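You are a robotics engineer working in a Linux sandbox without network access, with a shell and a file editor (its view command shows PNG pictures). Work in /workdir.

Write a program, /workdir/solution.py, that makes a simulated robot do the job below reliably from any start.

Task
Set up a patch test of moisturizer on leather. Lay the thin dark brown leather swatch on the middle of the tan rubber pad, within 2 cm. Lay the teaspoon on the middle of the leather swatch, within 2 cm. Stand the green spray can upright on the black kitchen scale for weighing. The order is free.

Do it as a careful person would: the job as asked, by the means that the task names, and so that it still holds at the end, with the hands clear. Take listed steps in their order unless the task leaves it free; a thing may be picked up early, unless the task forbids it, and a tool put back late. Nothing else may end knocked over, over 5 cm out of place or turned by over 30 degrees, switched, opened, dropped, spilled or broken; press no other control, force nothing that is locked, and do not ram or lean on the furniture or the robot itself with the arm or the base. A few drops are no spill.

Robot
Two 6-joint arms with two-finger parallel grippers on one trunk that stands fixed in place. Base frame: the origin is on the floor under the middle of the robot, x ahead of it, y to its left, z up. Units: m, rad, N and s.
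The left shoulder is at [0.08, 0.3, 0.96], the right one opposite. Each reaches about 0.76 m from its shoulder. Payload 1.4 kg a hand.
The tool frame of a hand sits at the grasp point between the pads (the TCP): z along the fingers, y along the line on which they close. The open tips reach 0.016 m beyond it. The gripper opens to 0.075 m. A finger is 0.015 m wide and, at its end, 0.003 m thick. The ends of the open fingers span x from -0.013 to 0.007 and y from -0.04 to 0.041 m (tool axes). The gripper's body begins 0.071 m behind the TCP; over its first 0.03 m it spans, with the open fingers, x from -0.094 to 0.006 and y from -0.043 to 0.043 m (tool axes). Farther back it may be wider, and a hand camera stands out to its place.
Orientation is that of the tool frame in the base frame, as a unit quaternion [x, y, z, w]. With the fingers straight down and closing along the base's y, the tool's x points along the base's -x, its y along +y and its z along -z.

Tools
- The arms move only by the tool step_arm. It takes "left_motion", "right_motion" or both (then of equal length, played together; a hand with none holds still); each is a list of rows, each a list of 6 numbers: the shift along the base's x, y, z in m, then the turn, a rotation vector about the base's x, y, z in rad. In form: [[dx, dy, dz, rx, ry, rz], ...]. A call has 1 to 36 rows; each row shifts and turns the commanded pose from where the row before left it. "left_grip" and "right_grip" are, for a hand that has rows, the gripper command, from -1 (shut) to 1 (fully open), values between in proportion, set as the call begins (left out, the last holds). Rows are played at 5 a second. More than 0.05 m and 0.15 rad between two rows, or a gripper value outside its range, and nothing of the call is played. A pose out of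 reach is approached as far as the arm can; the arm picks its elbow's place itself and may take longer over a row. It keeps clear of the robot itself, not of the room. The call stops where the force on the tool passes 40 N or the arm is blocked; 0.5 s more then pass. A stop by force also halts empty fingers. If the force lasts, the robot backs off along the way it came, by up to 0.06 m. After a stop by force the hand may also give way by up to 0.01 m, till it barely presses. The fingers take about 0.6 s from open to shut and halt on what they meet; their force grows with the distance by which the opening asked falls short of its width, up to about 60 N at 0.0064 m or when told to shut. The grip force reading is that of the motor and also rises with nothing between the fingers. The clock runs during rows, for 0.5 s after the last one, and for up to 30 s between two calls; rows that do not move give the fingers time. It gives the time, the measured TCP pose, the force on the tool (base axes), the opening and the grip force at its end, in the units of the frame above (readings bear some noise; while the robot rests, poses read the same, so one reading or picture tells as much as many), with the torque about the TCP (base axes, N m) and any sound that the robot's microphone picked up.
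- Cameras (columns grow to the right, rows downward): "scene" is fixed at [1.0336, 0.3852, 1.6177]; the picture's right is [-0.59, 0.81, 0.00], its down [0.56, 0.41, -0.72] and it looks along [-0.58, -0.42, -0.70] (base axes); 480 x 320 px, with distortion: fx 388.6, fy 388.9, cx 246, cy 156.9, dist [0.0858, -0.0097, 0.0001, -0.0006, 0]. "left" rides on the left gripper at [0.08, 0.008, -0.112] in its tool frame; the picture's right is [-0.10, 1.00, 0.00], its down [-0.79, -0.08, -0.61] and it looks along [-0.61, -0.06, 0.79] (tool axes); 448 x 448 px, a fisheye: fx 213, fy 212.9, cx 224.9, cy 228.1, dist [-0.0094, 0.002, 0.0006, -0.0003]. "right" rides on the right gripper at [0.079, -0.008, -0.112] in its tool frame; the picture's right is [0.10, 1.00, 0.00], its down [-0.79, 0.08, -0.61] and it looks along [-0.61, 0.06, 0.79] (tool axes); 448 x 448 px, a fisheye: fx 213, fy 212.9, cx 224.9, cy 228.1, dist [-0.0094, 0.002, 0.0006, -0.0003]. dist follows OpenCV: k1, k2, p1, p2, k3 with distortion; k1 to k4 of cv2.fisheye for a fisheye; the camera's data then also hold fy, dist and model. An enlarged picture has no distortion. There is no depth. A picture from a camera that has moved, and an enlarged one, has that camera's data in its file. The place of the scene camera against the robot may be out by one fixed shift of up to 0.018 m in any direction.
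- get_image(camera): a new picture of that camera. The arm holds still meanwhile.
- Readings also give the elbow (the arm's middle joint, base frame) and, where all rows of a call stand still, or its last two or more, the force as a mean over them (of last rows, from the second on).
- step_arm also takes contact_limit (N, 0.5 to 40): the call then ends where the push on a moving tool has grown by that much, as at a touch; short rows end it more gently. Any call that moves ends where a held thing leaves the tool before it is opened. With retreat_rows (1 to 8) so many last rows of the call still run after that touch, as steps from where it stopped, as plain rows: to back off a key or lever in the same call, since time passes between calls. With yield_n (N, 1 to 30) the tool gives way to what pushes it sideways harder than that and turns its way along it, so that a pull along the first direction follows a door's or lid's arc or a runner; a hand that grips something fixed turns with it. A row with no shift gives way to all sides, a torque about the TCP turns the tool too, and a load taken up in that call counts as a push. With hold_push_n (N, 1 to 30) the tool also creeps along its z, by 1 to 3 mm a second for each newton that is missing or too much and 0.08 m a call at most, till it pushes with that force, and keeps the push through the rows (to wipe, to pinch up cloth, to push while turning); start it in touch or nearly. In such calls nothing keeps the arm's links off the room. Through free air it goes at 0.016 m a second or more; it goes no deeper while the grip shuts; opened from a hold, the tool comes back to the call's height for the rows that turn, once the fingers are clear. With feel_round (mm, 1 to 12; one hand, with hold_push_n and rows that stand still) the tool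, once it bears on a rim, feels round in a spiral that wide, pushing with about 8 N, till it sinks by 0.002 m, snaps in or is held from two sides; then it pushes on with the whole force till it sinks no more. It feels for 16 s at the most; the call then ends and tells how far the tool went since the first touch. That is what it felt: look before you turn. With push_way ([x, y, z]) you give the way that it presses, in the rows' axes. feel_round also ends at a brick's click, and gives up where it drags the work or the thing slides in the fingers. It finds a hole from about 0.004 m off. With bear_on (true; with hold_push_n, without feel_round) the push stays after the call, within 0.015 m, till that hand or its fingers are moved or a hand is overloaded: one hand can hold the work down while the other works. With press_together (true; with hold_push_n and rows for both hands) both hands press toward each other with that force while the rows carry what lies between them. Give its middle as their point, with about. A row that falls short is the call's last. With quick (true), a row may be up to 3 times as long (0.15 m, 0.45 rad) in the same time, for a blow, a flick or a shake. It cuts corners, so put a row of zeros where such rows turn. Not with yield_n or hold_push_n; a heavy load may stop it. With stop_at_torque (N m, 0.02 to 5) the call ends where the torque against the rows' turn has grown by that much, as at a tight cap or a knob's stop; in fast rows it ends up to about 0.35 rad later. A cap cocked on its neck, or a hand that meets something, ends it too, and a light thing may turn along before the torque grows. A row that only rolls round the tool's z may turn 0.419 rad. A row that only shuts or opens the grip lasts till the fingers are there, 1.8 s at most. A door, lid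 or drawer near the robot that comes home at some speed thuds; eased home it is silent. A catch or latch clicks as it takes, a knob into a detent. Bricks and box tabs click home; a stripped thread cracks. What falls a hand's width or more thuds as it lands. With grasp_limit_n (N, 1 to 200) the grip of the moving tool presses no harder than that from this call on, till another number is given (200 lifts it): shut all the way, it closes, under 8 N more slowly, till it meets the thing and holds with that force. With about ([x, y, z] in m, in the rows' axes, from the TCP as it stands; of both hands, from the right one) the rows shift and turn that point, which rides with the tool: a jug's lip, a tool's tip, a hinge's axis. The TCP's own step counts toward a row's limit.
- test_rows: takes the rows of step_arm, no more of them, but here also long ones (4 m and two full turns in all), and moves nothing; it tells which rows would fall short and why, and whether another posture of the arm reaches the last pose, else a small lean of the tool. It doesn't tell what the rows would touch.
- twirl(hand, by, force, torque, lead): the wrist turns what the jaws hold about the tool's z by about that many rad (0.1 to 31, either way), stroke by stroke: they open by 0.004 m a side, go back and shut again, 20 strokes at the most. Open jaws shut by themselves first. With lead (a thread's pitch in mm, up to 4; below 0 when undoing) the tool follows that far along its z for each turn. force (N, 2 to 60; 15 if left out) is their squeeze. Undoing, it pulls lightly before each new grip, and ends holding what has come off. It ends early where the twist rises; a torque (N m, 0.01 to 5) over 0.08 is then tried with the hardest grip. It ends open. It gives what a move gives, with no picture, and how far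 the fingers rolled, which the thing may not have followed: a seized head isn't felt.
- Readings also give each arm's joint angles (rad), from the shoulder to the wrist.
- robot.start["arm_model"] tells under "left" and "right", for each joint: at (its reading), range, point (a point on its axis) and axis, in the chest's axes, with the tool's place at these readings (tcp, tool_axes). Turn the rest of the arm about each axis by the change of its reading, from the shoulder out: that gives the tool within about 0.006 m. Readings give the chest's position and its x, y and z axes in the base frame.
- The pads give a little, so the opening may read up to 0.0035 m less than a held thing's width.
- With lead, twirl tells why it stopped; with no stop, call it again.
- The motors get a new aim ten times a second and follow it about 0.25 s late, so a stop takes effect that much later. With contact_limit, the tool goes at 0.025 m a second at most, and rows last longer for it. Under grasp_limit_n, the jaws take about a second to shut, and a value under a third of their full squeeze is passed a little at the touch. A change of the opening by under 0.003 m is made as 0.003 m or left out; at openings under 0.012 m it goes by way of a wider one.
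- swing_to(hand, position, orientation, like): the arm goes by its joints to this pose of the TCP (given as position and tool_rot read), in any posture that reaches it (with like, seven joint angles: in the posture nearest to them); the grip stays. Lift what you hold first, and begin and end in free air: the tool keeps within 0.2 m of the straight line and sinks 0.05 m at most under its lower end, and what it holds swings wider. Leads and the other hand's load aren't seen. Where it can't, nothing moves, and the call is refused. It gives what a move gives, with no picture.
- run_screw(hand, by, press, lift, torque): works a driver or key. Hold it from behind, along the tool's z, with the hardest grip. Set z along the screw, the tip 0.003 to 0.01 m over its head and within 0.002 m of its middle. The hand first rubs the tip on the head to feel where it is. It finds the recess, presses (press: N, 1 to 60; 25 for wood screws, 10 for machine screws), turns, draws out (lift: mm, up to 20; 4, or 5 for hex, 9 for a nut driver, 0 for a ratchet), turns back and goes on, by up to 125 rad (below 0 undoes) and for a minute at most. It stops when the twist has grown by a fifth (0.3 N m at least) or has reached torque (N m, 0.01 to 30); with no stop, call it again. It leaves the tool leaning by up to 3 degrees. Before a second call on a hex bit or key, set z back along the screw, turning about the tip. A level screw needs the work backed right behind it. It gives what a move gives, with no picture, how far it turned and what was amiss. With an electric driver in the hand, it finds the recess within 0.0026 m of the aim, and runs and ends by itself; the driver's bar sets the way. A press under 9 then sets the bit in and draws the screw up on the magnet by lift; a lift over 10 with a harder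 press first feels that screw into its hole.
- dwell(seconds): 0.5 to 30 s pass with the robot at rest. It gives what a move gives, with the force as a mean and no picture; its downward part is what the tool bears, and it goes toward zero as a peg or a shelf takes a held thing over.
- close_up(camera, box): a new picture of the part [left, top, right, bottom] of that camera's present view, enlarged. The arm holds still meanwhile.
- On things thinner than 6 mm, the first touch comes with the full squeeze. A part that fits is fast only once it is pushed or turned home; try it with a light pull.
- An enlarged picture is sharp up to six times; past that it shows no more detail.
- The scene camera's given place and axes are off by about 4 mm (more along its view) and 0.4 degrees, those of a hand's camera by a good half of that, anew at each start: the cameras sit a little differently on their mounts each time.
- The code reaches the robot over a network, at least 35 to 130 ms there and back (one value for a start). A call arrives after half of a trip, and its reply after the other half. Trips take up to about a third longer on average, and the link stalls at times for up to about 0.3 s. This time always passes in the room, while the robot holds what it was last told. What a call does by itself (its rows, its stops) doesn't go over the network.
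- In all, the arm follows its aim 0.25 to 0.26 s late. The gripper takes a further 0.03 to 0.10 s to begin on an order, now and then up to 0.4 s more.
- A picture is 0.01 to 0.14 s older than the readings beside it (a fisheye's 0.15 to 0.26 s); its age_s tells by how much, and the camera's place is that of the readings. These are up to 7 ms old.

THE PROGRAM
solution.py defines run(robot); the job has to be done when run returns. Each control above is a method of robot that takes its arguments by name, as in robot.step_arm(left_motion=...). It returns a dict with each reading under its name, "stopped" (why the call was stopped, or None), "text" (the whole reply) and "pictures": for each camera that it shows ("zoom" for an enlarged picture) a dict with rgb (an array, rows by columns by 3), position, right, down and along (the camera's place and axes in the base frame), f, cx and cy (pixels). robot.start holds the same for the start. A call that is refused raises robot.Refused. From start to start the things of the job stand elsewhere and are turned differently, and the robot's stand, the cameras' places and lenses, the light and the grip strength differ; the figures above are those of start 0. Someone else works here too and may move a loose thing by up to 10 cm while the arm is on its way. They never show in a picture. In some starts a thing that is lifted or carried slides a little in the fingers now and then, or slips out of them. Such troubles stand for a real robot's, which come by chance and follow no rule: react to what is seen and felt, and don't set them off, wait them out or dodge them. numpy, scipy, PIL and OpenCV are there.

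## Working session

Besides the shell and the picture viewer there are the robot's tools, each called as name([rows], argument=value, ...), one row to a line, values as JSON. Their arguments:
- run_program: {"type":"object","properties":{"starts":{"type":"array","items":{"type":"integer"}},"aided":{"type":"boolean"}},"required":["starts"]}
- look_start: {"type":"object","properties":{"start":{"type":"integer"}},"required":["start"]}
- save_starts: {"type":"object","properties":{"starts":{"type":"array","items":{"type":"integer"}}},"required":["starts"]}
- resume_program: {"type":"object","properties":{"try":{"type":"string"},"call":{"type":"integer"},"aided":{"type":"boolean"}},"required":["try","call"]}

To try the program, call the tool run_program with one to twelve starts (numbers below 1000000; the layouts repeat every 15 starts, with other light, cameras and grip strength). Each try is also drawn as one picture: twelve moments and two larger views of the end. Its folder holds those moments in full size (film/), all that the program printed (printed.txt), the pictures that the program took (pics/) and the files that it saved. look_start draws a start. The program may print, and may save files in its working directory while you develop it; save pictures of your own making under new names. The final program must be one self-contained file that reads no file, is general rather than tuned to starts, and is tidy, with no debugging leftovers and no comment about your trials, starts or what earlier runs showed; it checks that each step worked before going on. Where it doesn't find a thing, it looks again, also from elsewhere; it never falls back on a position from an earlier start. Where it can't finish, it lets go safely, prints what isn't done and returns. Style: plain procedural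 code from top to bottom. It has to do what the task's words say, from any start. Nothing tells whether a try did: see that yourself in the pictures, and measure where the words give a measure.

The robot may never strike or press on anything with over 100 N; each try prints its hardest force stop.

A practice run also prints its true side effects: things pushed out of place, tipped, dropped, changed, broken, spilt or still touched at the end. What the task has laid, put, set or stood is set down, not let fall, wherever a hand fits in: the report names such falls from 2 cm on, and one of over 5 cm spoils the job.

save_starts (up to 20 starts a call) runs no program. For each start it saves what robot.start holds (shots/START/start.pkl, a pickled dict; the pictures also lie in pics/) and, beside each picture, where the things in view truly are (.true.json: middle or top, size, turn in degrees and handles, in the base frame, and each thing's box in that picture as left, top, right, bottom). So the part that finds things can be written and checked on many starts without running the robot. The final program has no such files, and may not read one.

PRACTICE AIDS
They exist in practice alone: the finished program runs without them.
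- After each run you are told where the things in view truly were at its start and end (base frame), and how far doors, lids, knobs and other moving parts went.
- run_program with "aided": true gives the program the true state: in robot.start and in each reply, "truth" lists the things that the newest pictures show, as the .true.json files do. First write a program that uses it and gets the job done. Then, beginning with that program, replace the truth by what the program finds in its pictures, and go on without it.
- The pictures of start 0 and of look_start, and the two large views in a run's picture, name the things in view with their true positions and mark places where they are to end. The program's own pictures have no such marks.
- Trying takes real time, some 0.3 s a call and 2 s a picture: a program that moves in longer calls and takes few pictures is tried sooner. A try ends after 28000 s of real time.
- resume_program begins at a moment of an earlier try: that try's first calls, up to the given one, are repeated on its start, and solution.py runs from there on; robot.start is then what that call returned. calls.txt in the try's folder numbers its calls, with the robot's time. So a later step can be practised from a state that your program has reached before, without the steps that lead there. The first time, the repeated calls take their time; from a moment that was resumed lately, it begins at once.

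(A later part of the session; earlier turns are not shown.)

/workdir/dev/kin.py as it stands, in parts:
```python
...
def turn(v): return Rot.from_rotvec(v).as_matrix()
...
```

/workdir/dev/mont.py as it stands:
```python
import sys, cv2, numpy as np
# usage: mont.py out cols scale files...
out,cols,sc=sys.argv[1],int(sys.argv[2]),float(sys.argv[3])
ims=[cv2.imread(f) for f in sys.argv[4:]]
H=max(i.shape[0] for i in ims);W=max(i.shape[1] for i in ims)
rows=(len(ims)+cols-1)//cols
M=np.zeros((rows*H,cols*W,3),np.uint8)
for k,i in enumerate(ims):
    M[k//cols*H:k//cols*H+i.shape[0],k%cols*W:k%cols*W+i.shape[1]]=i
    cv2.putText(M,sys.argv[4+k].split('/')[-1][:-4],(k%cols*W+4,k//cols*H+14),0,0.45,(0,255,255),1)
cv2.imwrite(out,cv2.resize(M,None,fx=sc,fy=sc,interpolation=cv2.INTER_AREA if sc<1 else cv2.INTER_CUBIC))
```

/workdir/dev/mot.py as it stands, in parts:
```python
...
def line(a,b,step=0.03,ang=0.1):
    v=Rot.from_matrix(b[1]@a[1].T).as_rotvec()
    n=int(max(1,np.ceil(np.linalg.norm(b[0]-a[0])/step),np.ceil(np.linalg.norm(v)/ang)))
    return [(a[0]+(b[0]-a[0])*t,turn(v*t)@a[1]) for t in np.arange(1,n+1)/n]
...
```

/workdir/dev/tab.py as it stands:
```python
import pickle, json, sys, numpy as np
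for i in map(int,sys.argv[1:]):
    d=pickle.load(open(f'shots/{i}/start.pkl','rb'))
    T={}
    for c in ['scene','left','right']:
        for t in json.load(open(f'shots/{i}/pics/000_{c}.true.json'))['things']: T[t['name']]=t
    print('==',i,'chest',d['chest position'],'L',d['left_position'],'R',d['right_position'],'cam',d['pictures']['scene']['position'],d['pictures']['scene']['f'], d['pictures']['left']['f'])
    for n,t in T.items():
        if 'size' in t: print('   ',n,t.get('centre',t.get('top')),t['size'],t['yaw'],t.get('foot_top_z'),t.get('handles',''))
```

View /workdir/dev/m.png

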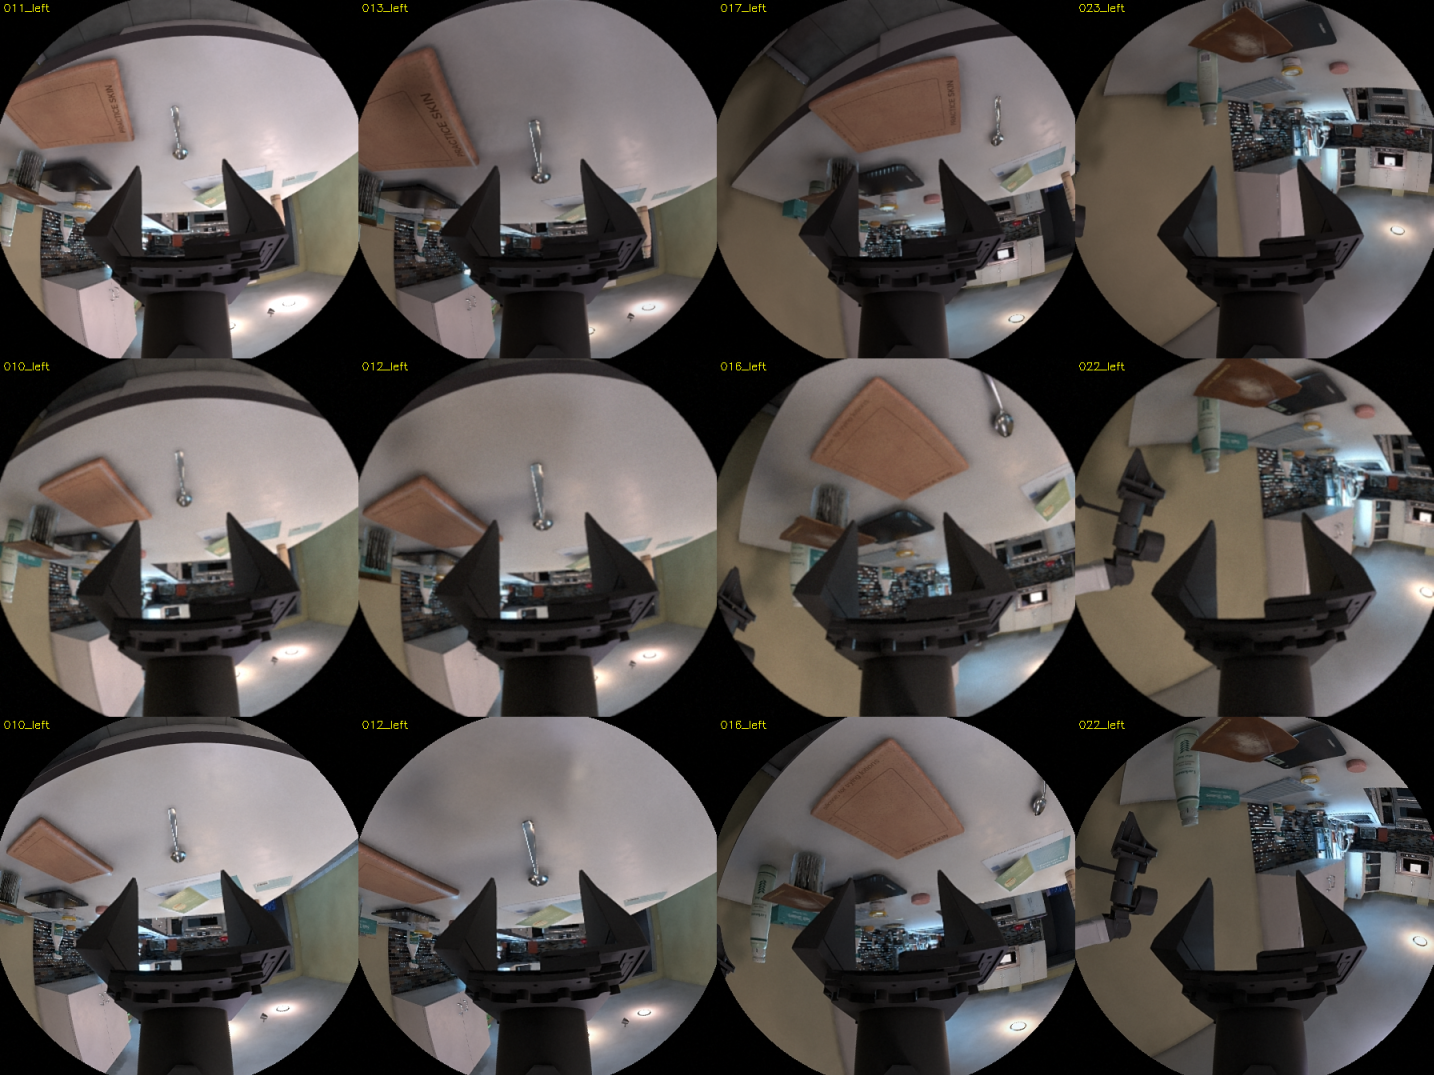

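```bash
cd /workdir; cat > dev/cam.py <<'E'
def project(cam, points):
    """Pixels (column, row) at which a camera shows points of the base frame."""
    d = (np.asarray(points, float) - cam["position"]) @ np.array([cam["right"], cam["down"], cam["along"]]).T
    side = np.maximum(np.hypot(d[..., 0], d[..., 1]), 1e-9)
    if cam.get("model") == "fisheye":
        r, k = np.arctan2(side, d[..., 2]), cam["dist"]
    else:
        r, k = np.minimum(side / np.maximum(d[..., 2], 1e-6), 2.0), cam.get("dist", (0, 0))
    r = r * (1 + k[0] * r ** 2 + k[1] * r ** 4) / side
    return np.stack([cam["cx"] + cam["f"] * r * d[..., 0], cam["cy"] + cam.get("fy", cam["f"]) * r * d[..., 1]], -1)
def sample(img,uv):
    return cv2.remap(img,uv[...,0].astype(np.float32),uv[...,1].astype(np.float32),cv2.INTER_LINEAR)
E
cat > dev/t2.py <<'E'
exec(open('dev/kin.py').read()); exec(open('dev/cam.py').read())
import pickle
rows=[[],[],[]]
for s in (0,3,7,11):
    L={e['tag']:e for e in pickle.load(open(f'runs/004_start{s}/log.pkl','rb'))}
    T={t['name']:t for t in L['scene']['truth']}
    g=(np.arange(360)-179.5)*0.0006
    X,Y=np.meshgrid(-g,-g,indexing='ij')
    c=np.array(T['dry leather swatch']['centre']); cam=L['z_swatch']['pic']
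    im=sample(cam['rgb'],project(cam,c+np.stack([X,Y,0*X+0.001],-1)))
    cv2.rectangle(im,(int(180-.061/.0006),int(180-.076/.0006)),(int(180+.061/.0006),int(180+.076/.0006)),(0,255,0),1); rows[0].append(im)
    c=np.array(T['teaspoon']['centre']); cam=L['z_spoon']['pic']
    im=sample(cam['rgb'],project(cam,c+np.stack([X,Y,0*X],-1)*0.8))
    cv2.rectangle(im,(int(180-.0145/.00048),int(180-.07/.00048)),(int(180+.0145/.00048),int(180+.07/.00048)),(0,255,0),1); rows[1].append(im)
    c=np.array(T['kitchen scale pan']['top'])+[0,-.018,0]; cam=L['z_scale']['pic']
    im=sample(cam['rgb'],project(cam,c+np.stack([X,Y,0*X],-1)*1.3))
    cv2.rectangle(im,(int(180-.11/.00078),int(180-.085/.00078)),(int(180+.11/.00078),int(180+.085/.00078)),(0,255,0),1); rows[2].append(im)
cv2.imwrite('dev/m.png',np.vstack([np.hstack(r) for r in rows])[...,::-1])
E
python3 dev/t2.py
```

```text
(no output)
```

View /workdir/dev/m.png

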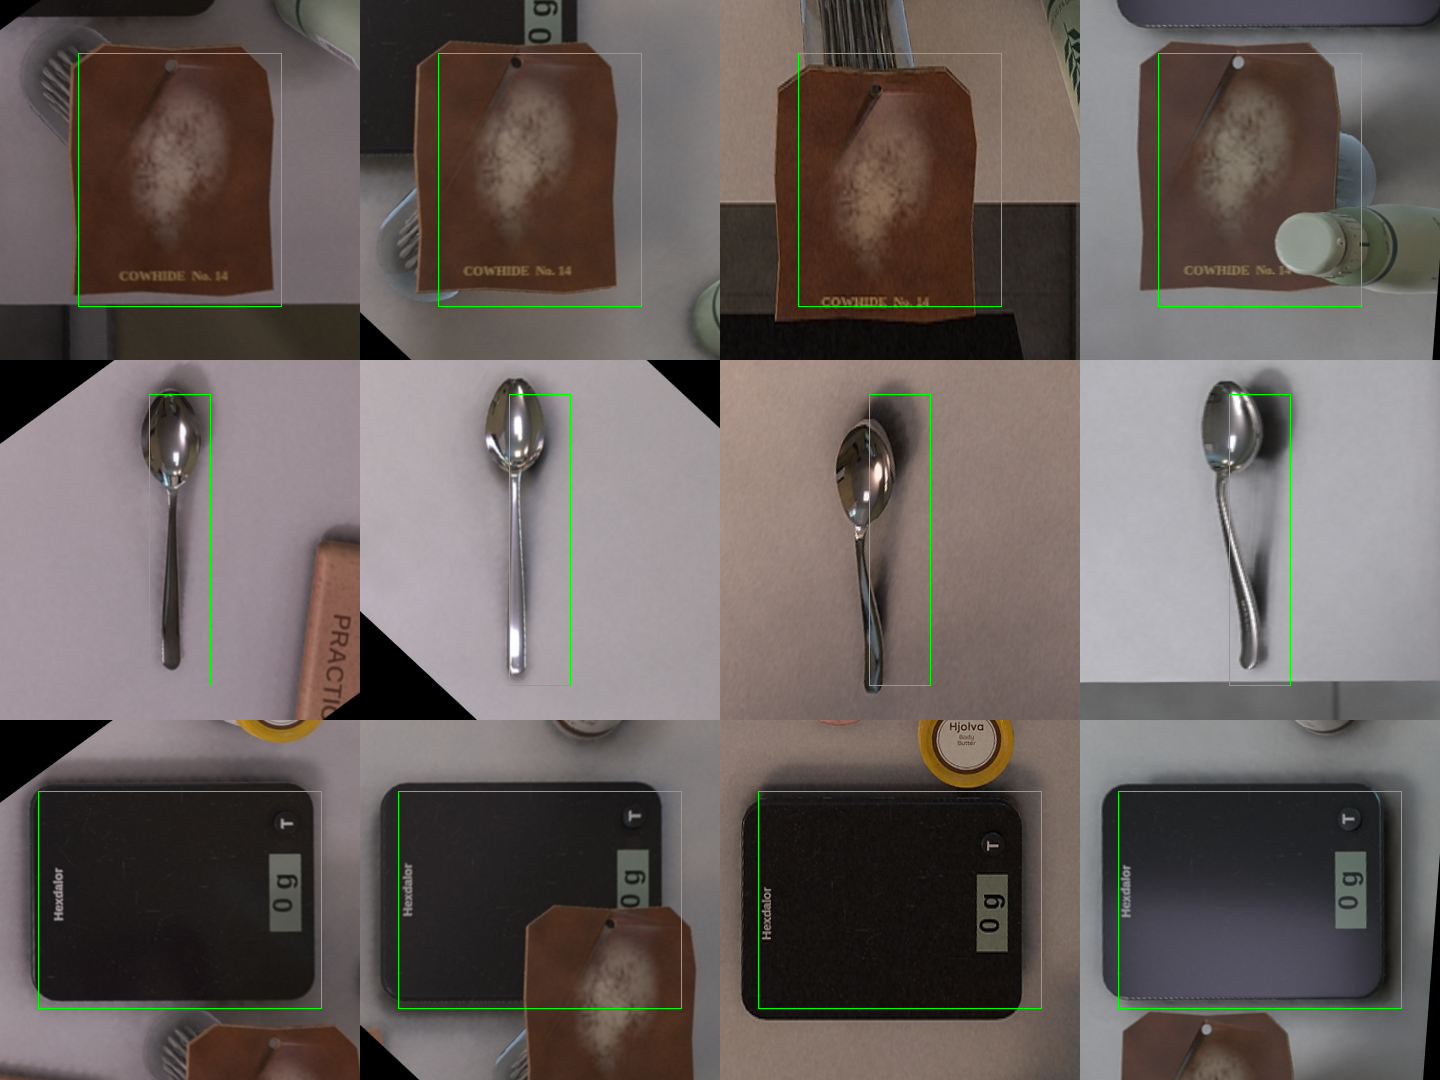

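```bash
cd /workdir; cat > dev/t3.py <<'E'
exec(open('dev/kin.py').read()); exec(open('dev/cam.py').read())
import pickle,sys
from scipy.optimize import least_squares
from scipy.spatial import ConvexHull
def slab(lx,ly,r,zs):
    pts=[]
    for z,inset in zs:
        for k,(sx,sy) in enumerate(((1,1),(-1,1),(-1,-1),(1,-1))):
            for a in np.radians(90*k+np.array([0,30,60,90])):
                pts.append([sx*(lx/2-r)+(r-inset)*np.cos(a),sy*(ly/2-r)+(r-inset)*np.sin(a),z])
    return np.array(pts)
PAD=slab(.15,.2,.006,[(0.002,0),(0.009,0),(0.012,0.003)])
def rim(cam,P,step=0.004):
    d=P-cam['position']; m=d.mean(0); m/=np.linalg.norm(m); u=np.cross(m,[0.3,0.1,1]); u/=np.linalg.norm(u); v=np.cross(m,u)
    H=P[ConvexHull(np.stack([d@u,d@v],1)/(d@m)[:,None]).vertices]
    H=np.vstack([H,H[:1]]); ang=np.r_[0,np.cumsum(np.linalg.norm(np.diff((H-cam['position'])/np.linalg.norm(H-cam['position'],axis=1)[:,None],axis=0),axis=1))]
    t=np.linspace(0,ang[-1],160,endpoint=False)
    return np.stack([np.interp(t,ang,H[:,k]) for k in range(3)],1)
def fit(cam,model,place,x0,score,prior):
    x=np.array(x0,float)
    for reach in (25,16,8,4,3,3):
        R,t=place(x); S=rim(cam,model@R.T+t); loc=(S-t)@R
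        uv=project(cam,S); tg=np.roll(uv,-1,0)-np.roll(uv,1,0); n=np.stack([tg[:,1],-tg[:,0]],1); n/=np.linalg.norm(n,axis=1)[:,None]
        if np.mean(np.sum(n*(uv-uv.mean(0)),1))<0: n=-n
        s=np.arange(-reach-2,reach+2.01,0.5)
        pr=sample(score,uv[:,None]+s[None,:,None]*n[:,None])
        g=pr[:,:-8]-pr[:,8:]; k=g.argmax(1); w=g.max(1)
        hit=uv+s[4:-4][k][:,None]*n; good=(w>0.4*np.percentile(w,75))&(uv.min(1)>3)&(uv[:,0]<score.shape[1]-3)&(uv[:,1]<score.shape[0]-3)
        def res(x):
            R,t=place(x); return np.r_[np.sum((project(cam,loc[good]@R.T+t)-hit[good])*n[good],1),(x-x0)/prior]
        o=least_squares(res,x,loss='soft_l1',f_scale=max(0.5,reach/6),x_scale=prior); x=o.x
    return x,np.median(np.abs(o.fun[:good.sum()])),good.mean(),uv
ims=[]
for f in sys.argv[1:]:
    L=pickle.load(open(f,'rb'))
    for e in L:
        if e['tag'] not in('z_pad','pad_L','spoon_hi'): continue
        T={t['name']:t for t in L[0]['truth']}; t=T['silicone swatch pad']; cam=e['pic']
        c=np.array(t['centre'])*[1,1,0]+[0,0,.914]; R0=turn([0,0,np.radians(t['yaw'])])
        im=cv2.GaussianBlur(cam['rgb'].astype(np.float32),(0,0),0.8)+4; sc=np.log(im[...,0]/im[...,2])
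        if e['hand']:
            tcp=np.array(e['read']['left_position'])
            place=lambda x:(turn(x[3:]).T@R0,turn(x[3:]).T@(c-tcp-x[:3])+tcp)
        else: place=lambda x:(turn(x[3:])@R0,c+x[:3])
        x,r,g,uv=fit(cam,PAD,place,np.zeros(6),sc,np.array([.02]*3+([.1]*3 if e['hand'] else [.005,.005,.1])))
        print(f.split('/')[1],e['tag'].ljust(9),(x[:3]*1e3).round(1),np.degrees(x[3:]).round(1),round(r,2),round(g,2))
        v=cam['rgb'][...,::-1].copy()
        for p in uv: cv2.circle(v,(int(round(p[0])),int(round(p[1]))),0,(0,255,0),-1)
        ims.append(cv2.copyMakeBorder(v,0,448-v.shape[0],0,480-v.shape[1],0)[:320])
cv2.imwrite('dev/m.png',np.vstack([np.hstack(ims[i:i+3]) for i in (0,3)]))
E
python3 dev/t3.py runs/004_start{0,2,3,7,11,13}/log.pkl
```

```text
004_start0 z_pad     [ 1.8  2.1 -2.9] [0.  0.2 0.5] 0.02 1.0
004_start0 spoon_hi  [-7.5  4.4 -3.7] [-0.9  2.1  1.4] 0.01 0.92
004_start0 pad_L     [-6.8  8.3 -4.8] [0.2 1.7 1.8] 0.07 1.0
004_start2 z_pad     [-1.4  1.8 -9.3] [0.3 0.1 0.4] 0.02 1.0
004_start2 spoon_hi  [-0.8  1.   2.6] [-0.4 -1.1  0.5] 0.02 1.0
004_start2 pad_L     [ 0.  -2.3  0.9] [-0.1 -0.7  0.7] 0.01 1.0
004_start3 z_pad     [10.2 10.3 -6.2] [ 0.5 -0.1  0.5] 0.03 1.0
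004_start3 spoon_hi  [ 55.1  -8.3 -27.6] [-4.2  2.6 -5.5] 0.05 0.78
004_start3 pad_L     [-4.3  4.4 -0.1] [ 0.5  0.3 -1.1] 0.01 1.0
004_start7 z_pad     [-12.6  15.7  -0. ] [ 0.3  0.7 -0.6] 0.03 0.99
004_start7 spoon_hi  [-6.8  3.7 -3.2] [-1.3 -1.4  5. ] 0.25 1.0
004_start11 z_pad     [ 7.3 17.8 -6. ] [-0.1 -0.1  0.1] 0.01 1.0
004_start11 spoon_hi  [-14.1   6.6   6.9] [-0.3 -1.7  1.2] 0.02 1.0
004_start11 pad_L     [-10.7   3.1   5.7] [ 0.1 -1.9  1.2] 0.02 1.0
004_start13 z_pad     [-2.  -8.8 -6.8] [ 0.3 -0.  -0. ] 0.01 1.0
004_start13 spoon_hi  [-7.3  6.8  5.7] [-0.1 -1.6  1.2] 0.01 0.99
004_start13 pad_L     [-2.7 -0.6  5.4] [ 0.2 -2.   0.8] 0.01 1.0
```

View /workdir/dev/m.png

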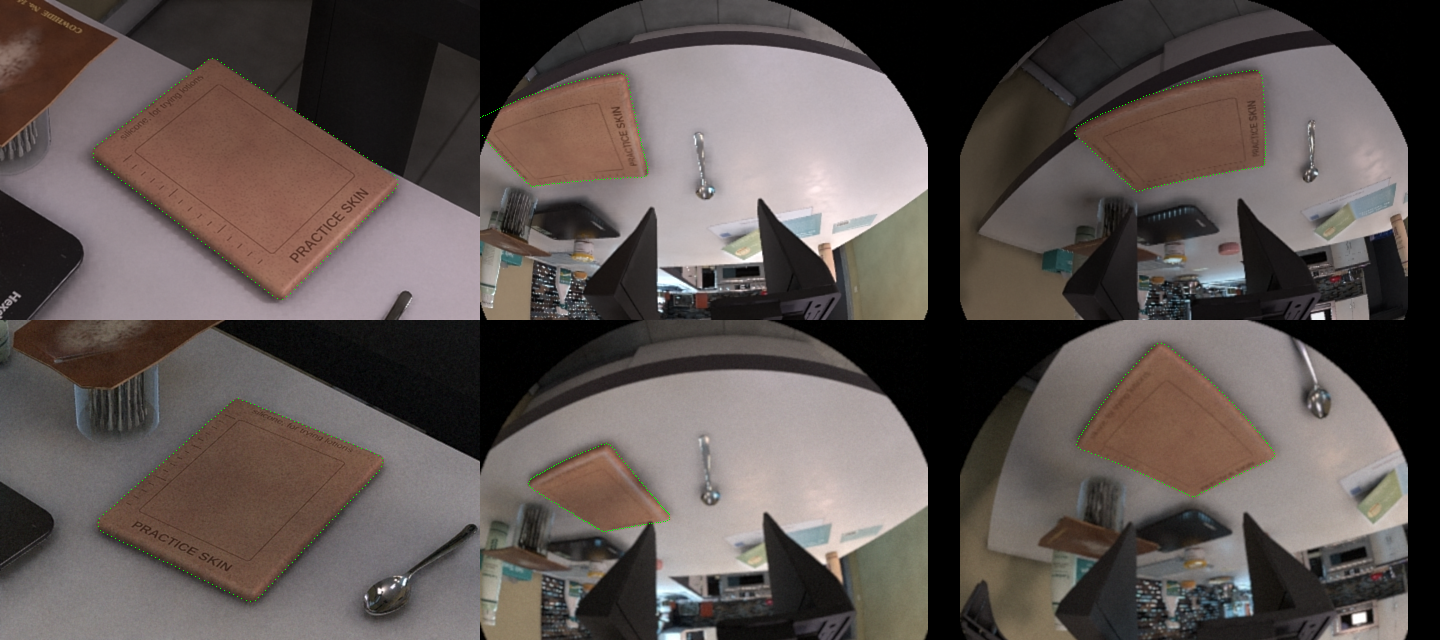

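save_starts(starts=[15,16,17,18,19,20,21,22,23,24,25,26,27,28,29,30,31,32,33,34])

```text
shots/15: start.pkl, pics/000_scene.true.json, pics/000_right.true.json, pics/000_left.true.json
shots/16: start.pkl, pics/000_scene.true.json, pics/000_right.true.json, pics/000_left.true.json
shots/17: start.pkl, pics/000_scene.true.json, pics/000_right.true.json, pics/000_left.true.json
shots/18: start.pkl, pics/000_scene.true.json, pics/000_right.true.json, pics/000_left.true.json
shots/19: start.pkl, pics/000_scene.true.json, pics/000_right.true.json, pics/000_left.true.json
shots/20: start.pkl, pics/000_scene.true.json, pics/000_right.true.json, pics/000_left.true.json
shots/21: start.pkl, pics/000_scene.true.json, pics/000_right.true.json, pics/000_left.true.json
shots/22: start.pkl, pics/000_scene.true.json, pics/000_right.true.json, pics/000_left.true.json
shots/23: start.pkl, pics/000_scene.true.json, pics/000_right.true.json, pics/000_left.true.json
shots/24: start.pkl, pics/000_scene.true.json, pics/000_right.true.json, pics/000_left.true.json
shots/25: start.pkl, pics/000_scene.true.json, pics/000_right.true.json, pics/000_left.true.json
shots/26: start.pkl, pics/000_scene.true.json, pics/000_right.true.json, pics/000_left.true.json
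shots/27: start.pkl, pics/000_scene.true.json, pics/000_right.true.json, pics/000_left.true.json
shots/28: start.pkl, pics/000_scene.true.json, pics/000_right.true.json, pics/000_left.true.json
shots/29: start.pkl, pics/000_scene.true.json, pics/000_right.true.json, pics/000_left.true.json
shots/30: start.pkl, pics/000_scene.true.json, pics/000_right.true.json, pics/000_left.true.json
shots/31: start.pkl, pics/000_scene.true.json, pics/000_right.true.json, pics/000_left.true.json
shots/32: start.pkl, pics/000_scene.true.json, pics/000_right.true.json, pics/000_left.true.json
shots/33: start.pkl, pics/000_scene.true.json, pics/000_right.true.json, pics/000_left.true.json
shots/34: start.pkl, pics/000_scene.true.json, pics/000_right.true.json, pics/000_left.true.json
```

save_starts(starts=[35,36,37,38,39,40,41,42,43,44,45,46,47,48,49,50,51,52,53,54])

```text
shots/35: start.pkl, pics/000_scene.true.json, pics/000_right.true.json, pics/000_left.true.json
shots/36: start.pkl, pics/000_scene.true.json, pics/000_right.true.json, pics/000_left.true.json
shots/37: start.pkl, pics/000_scene.true.json, pics/000_right.true.json, pics/000_left.true.json
shots/38: start.pkl, pics/000_scene.true.json, pics/000_right.true.json, pics/000_left.true.json
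shots/39: start.pkl, pics/000_scene.true.json, pics/000_right.true.json, pics/000_left.true.json
shots/40: start.pkl, pics/000_scene.true.json, pics/000_right.true.json, pics/000_left.true.json
shots/41: start.pkl, pics/000_scene.true.json, pics/000_right.true.json, pics/000_left.true.json
shots/42: start.pkl, pics/000_scene.true.json, pics/000_right.true.json, pics/000_left.true.json
shots/43: start.pkl, pics/000_scene.true.json, pics/000_right.true.json, pics/000_left.true.json
shots/44: start.pkl, pics/000_scene.true.json, pics/000_right.true.json, pics/000_left.true.json
shots/45: start.pkl, pics/000_scene.true.json, pics/000_right.true.json, pics/000_left.true.json
shots/46: start.pkl, pics/000_scene.true.json, pics/000_right.true.json, pics/000_left.true.json
shots/47: start.pkl, pics/000_scene.true.json, pics/000_right.true.json, pics/000_left.true.json
shots/48: start.pkl, pics/000_scene.true.json, pics/000_right.true.json, pics/000_left.true.json
shots/49: start.pkl, pics/000_scene.true.json, pics/000_right.true.json, pics/000_left.true.json
shots/50: start.pkl, pics/000_scene.true.json, pics/000_right.true.json, pics/000_left.true.json
shots/51: start.pkl, pics/000_scene.true.json, pics/000_right.true.json, pics/000_left.true.json
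shots/52: start.pkl, pics/000_scene.true.json, pics/000_right.true.json, pics/000_left.true.json
shots/53: start.pkl, pics/000_scene.true.json, pics/000_right.true.json, pics/000_left.true.json
shots/54: start.pkl, pics/000_scene.true.json, pics/000_right.true.json, pics/000_left.true.json
```

```bash
cd /workdir; python3 dev/mont.py dev/m.png 6 0.55 $(for s in $(seq 15 50); do echo shots/$s/pics/000_scene.png; done); python3 dev/tab.py 15 30 17 32 | grep -v 'pot\|scale \['
```

```text
== 15 chest [0.0001, -0.0001, 0.9602] L [0.398, 0.2989, 0.8863] R [0.3974, -0.3007, 0.8854] cam [1.1274 0.4264 1.4657] 414.9 213.0
    dry leather swatch [0.61, -0.07, 1.01] [0.122, 0.152, 0.002] -90.0 [1.009, 1.011] 
    silicone swatch pad [0.522, 0.104, 0.92] [0.15, 0.2, 0.012] 172.0 [0.914, 0.926] 
    teaspoon [0.616, 0.264, 0.921] [0.14, 0.029, 0.014] 0.0 [0.914, 0.928] [[0.597, 0.264, 0.921]]
    aloe moisturizer spray [0.666, -0.235, 1.009] [0.052, 0.052, 0.191] 87.0 [0.914, 1.105] 
    kitchen scale pan [0.744, -0.032, 0.932] [0.146, 0.14] 0.0 None 
== 30 chest [-0.0, 0.0001, 0.9599] L [0.3981, 0.3017, 0.8865] R [0.3977, -0.2998, 0.8855] cam [1.0421 0.8753 1.6783] 427.6 213.0
    dry leather swatch [0.61, -0.07, 1.01] [0.122, 0.152, 0.002] -90.0 [1.009, 1.011] 
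    silicone swatch pad [0.522, 0.104, 0.92] [0.15, 0.2, 0.012] 172.0 [0.914, 0.926] 
    teaspoon [0.616, 0.264, 0.921] [0.14, 0.029, 0.014] 0.0 [0.914, 0.928] [[0.597, 0.264, 0.921]]
    aloe moisturizer spray [0.666, -0.235, 1.009] [0.052, 0.052, 0.191] 87.0 [0.914, 1.105] 
    kitchen scale pan [0.744, -0.032, 0.932] [0.146, 0.14] 0.0 None 
== 17 chest [0.0001, -0.0, 0.9601] L [0.3057, 0.3025, 1.0328] R [0.2367, -0.4629, 1.0346] cam [1.146  0.2387 1.596 ] 427.6 213.0
    dry leather swatch [0.46, -0.12, 1.01] [0.122, 0.152, 0.002] -90.0 [1.009, 1.011] 
    silicone swatch pad [0.466, 0.029, 0.92] [0.15, 0.2, 0.012] 97.0 [0.914, 0.926] 
    teaspoon [0.442, 0.189, 0.921] [0.14, 0.029, 0.014] 0.0 [0.914, 0.928] [[0.423, 0.189, 0.921]]
    aloe moisturizer spray [0.473, -0.283, 1.009] [0.052, 0.052, 0.191] -141.0 [0.914, 1.105] 
    kitchen scale pan [0.68, -0.135, 0.932] [0.146, 0.14] 0.0 None 
== 32 chest [-0.0, -0.0001, 0.9599] L [0.3058, 0.3015, 1.0329] R [0.2364, -0.4631, 1.0344] cam [0.9511 0.3416 1.7241] 427.6 213.0
    dry leather swatch [0.46, -0.12, 1.01] [0.122, 0.152, 0.002] -90.0 [1.009, 1.011] 
    silicone swatch pad [0.466, 0.029, 0.92] [0.15, 0.2, 0.012] 97.0 [0.914, 0.926] 
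    teaspoon [0.442, 0.189, 0.921] [0.14, 0.029, 0.014] 0.0 [0.914, 0.928] [[0.423, 0.189, 0.921]]
    aloe moisturizer spray [0.473, -0.283, 1.009] [0.052, 0.052, 0.191] -141.0 [0.914, 1.105] 
    kitchen scale pan [0.68, -0.135, 0.932] [0.146, 0.14] 0.0 None 
```

View /workdir/dev/m.png

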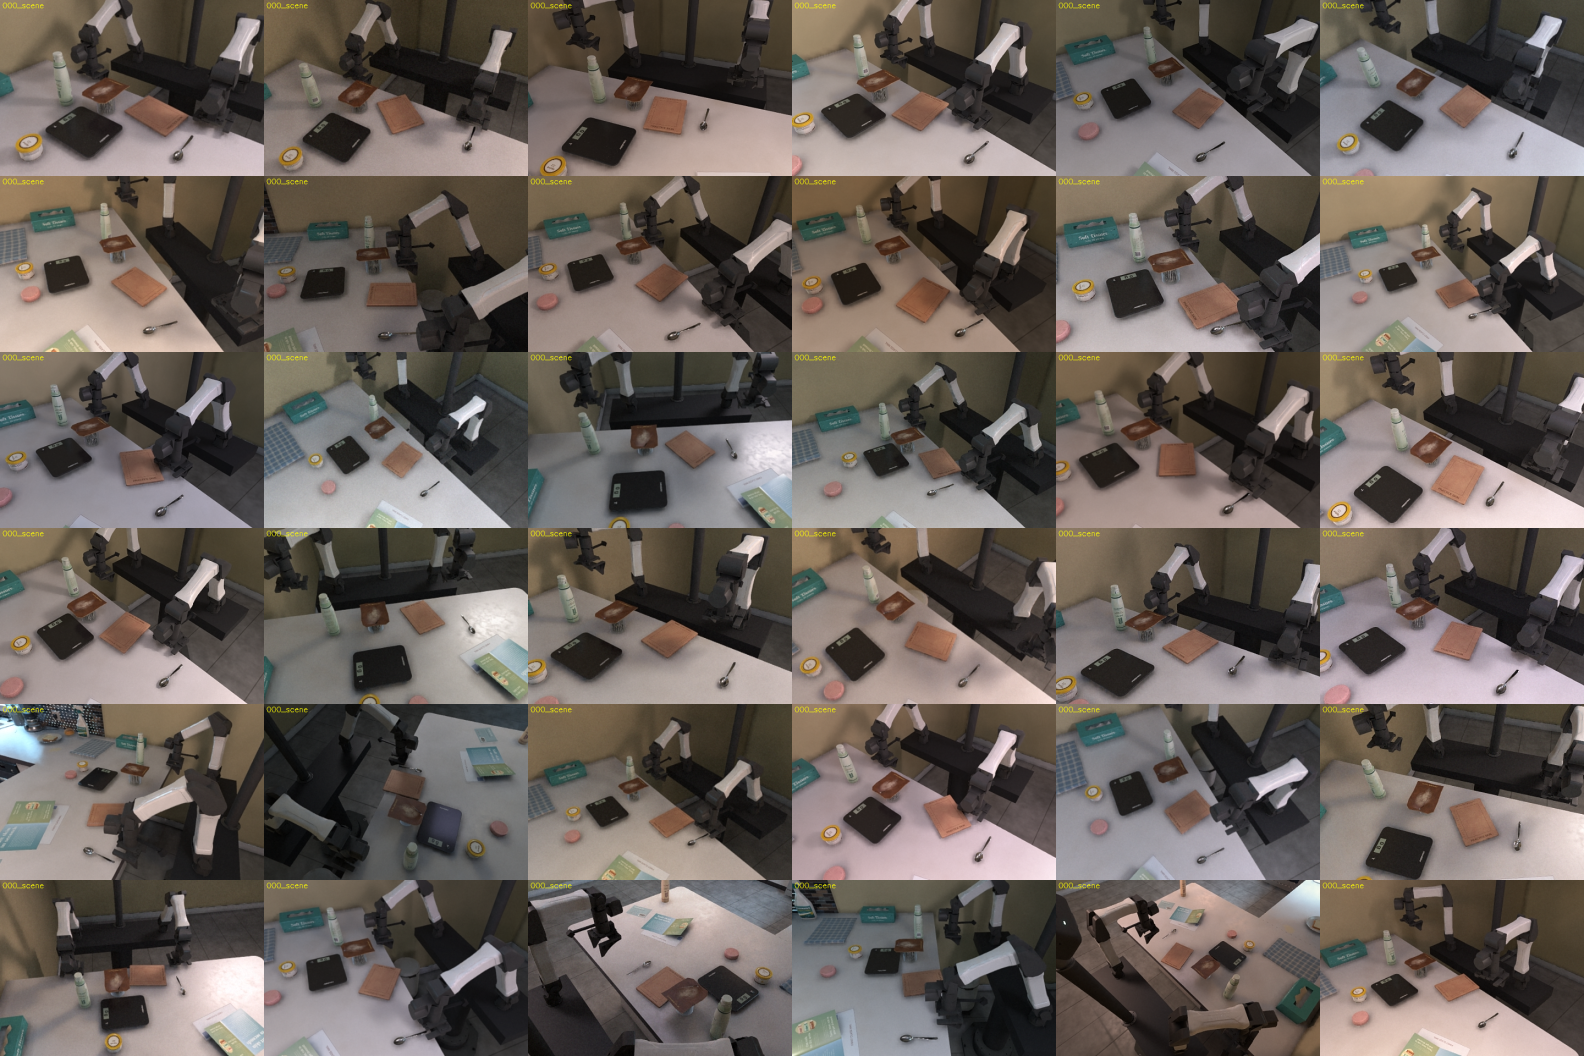

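```bash
cd /workdir; cat > dev/t4.py <<'E'
exec(open('dev/kin.py').read()); exec(open('dev/cam.py').read())
import pickle,json
np.set_printoptions(precision=2,suppress=True,linewidth=150)
def tones(rgb):
    l=np.log(cv2.GaussianBlur(rgb.astype(np.float32),(0,0),0.8)+6)
    return np.dstack([l[...,1],l[...,0]-l[...,1],l[...,1]-l[...,2]])
S={k:[] for k in('white','pad','swatch','can','scale','lcd')}
for i in range(55):
    cam=pickle.load(open(f'shots/{i}/start.pkl','rb'))['pictures']['scene']
    T={t['name']:t for t in json.load(open(f'shots/{i}/pics/000_scene.true.json'))['things']}
    if len([n for n in T if n in('silicone swatch pad','dry leather swatch','aloe moisturizer spray','kitchen scale pan','teaspoon')])<5: print(i,list(T)); continue
    t=tones(cam['rgb'])
    X,Y=np.meshgrid(np.arange(.45,.85,.01),np.arange(-.4,.45,.01)); uv=project(cam,np.stack([X,Y,0*X+.914],-1))
    v=sample(t,uv)[(uv[...,0]>0)&(uv[...,0]<479)&(uv[...,1]>0)&(uv[...,1]<319)]
    w=np.median(v[v[:,0]>np.percentile(v[:,0],40)],0); S['white'].append(w)
    def med(P): return np.median(sample(t,project(cam,np.array(P))[None])[0],0)-w
    ring=np.array([[np.cos(a),np.sin(a),0] for a in np.arange(0,6.28,.2)])
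    S['pad'].append(med(np.array(T['silicone swatch pad']['centre'])+ring*.04))
    S['swatch'].append(med(np.array(T['dry leather swatch']['centre'])+ring*[.042,.042,0]-[.015,0,0]))
    S['scale'].append(med(np.array(T['kitchen scale pan']['top'])+ring*.04))
    S['can'].append(med([np.array(T['aloe moisturizer spray']['centre'])+[0,0,z] for z in np.arange(-.05,.07,.01)]))
for k,v in S.items():
    if v: print(k,np.percentile(np.array(v),[0,10,50,90,100],axis=0).T)
# can profile
ims=[]
for s in (0,7,2,11):
    L={e['tag']:e for e in pickle.load(open(f'runs/004_start{s}/log.pkl','rb'))}
    T={t['name']:t for t in L['scene']['truth']}; c=np.array(T['aloe moisturizer spray']['centre'])*[1,1,0]+[0,0,.914]; cam=L['z_can']['pic']
    d=c-cam['position']; u=np.array([d[1],-d[0],0]); u/=np.linalg.norm(u)
    Z,U=np.meshgrid(np.arange(.27,-.03,-.0005),np.arange(-.05,.05,.0005),indexing='ij')
    im=sample(cam['rgb'],project(cam,c+U[...,None]*u+Z[...,None]*[0,0,1]))
    for z in np.arange(0,.26,.05): cv2.line(im,(0,int((.27-z)/.0005)),(20,int((.27-z)/.0005)),(255,255,0),1)
    ims.append(im)
# table layout
for s in (3,13):
    cam=pickle.load(open(f'runs/004_start{s}/log.pkl','rb'))[0]['pic']
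    X,Y=np.meshgrid(np.arange(1.4,-.1,-.0025)[:600],np.arange(0.1,-.9,-.0025)[:400],indexing='ij')
    im=sample(cam['rgb'],project(cam,np.stack([X,Y,0*X+.914],-1)))
    for y in (-.5,-.6,-.7): cv2.line(im,(int((.1-y)/.0025),0),(int((.1-y)/.0025),600),(255,255,0),1)
    ims.append(im)
cv2.imwrite('dev/m.png',np.hstack([i[:600] for i in ims])[...,::-1])
E
python3 dev/t4.py
```

```text
white [[ 4.64  4.85  5.02  5.14  5.48]
 [-0.03 -0.    0.07  0.13  0.15]
 [-0.09 -0.05  0.01  0.05  0.13]]
pad [[-0.62 -0.57 -0.44 -0.32 -0.09]
 [ 0.02  0.25  0.26  0.27  0.28]
 [-0.02  0.17  0.19  0.2   0.21]]
swatch [[-1.25 -1.17 -0.99 -0.85 -0.67]
 [ 0.2   0.26  0.34  0.38  0.41]
 [ 0.04  0.21  0.29  0.33  0.36]]
can [[-0.87 -0.39 -0.05  0.1   0.2 ]
 [-0.12 -0.1  -0.07 -0.03  0.01]
 [ 0.04  0.06  0.08  0.12  0.19]]
scale [[-1.73 -1.57 -1.41 -1.27 -0.59]
 [-0.03 -0.01  0.03  0.05  0.08]
 [-0.2  -0.02  0.07  0.1   0.12]]
```

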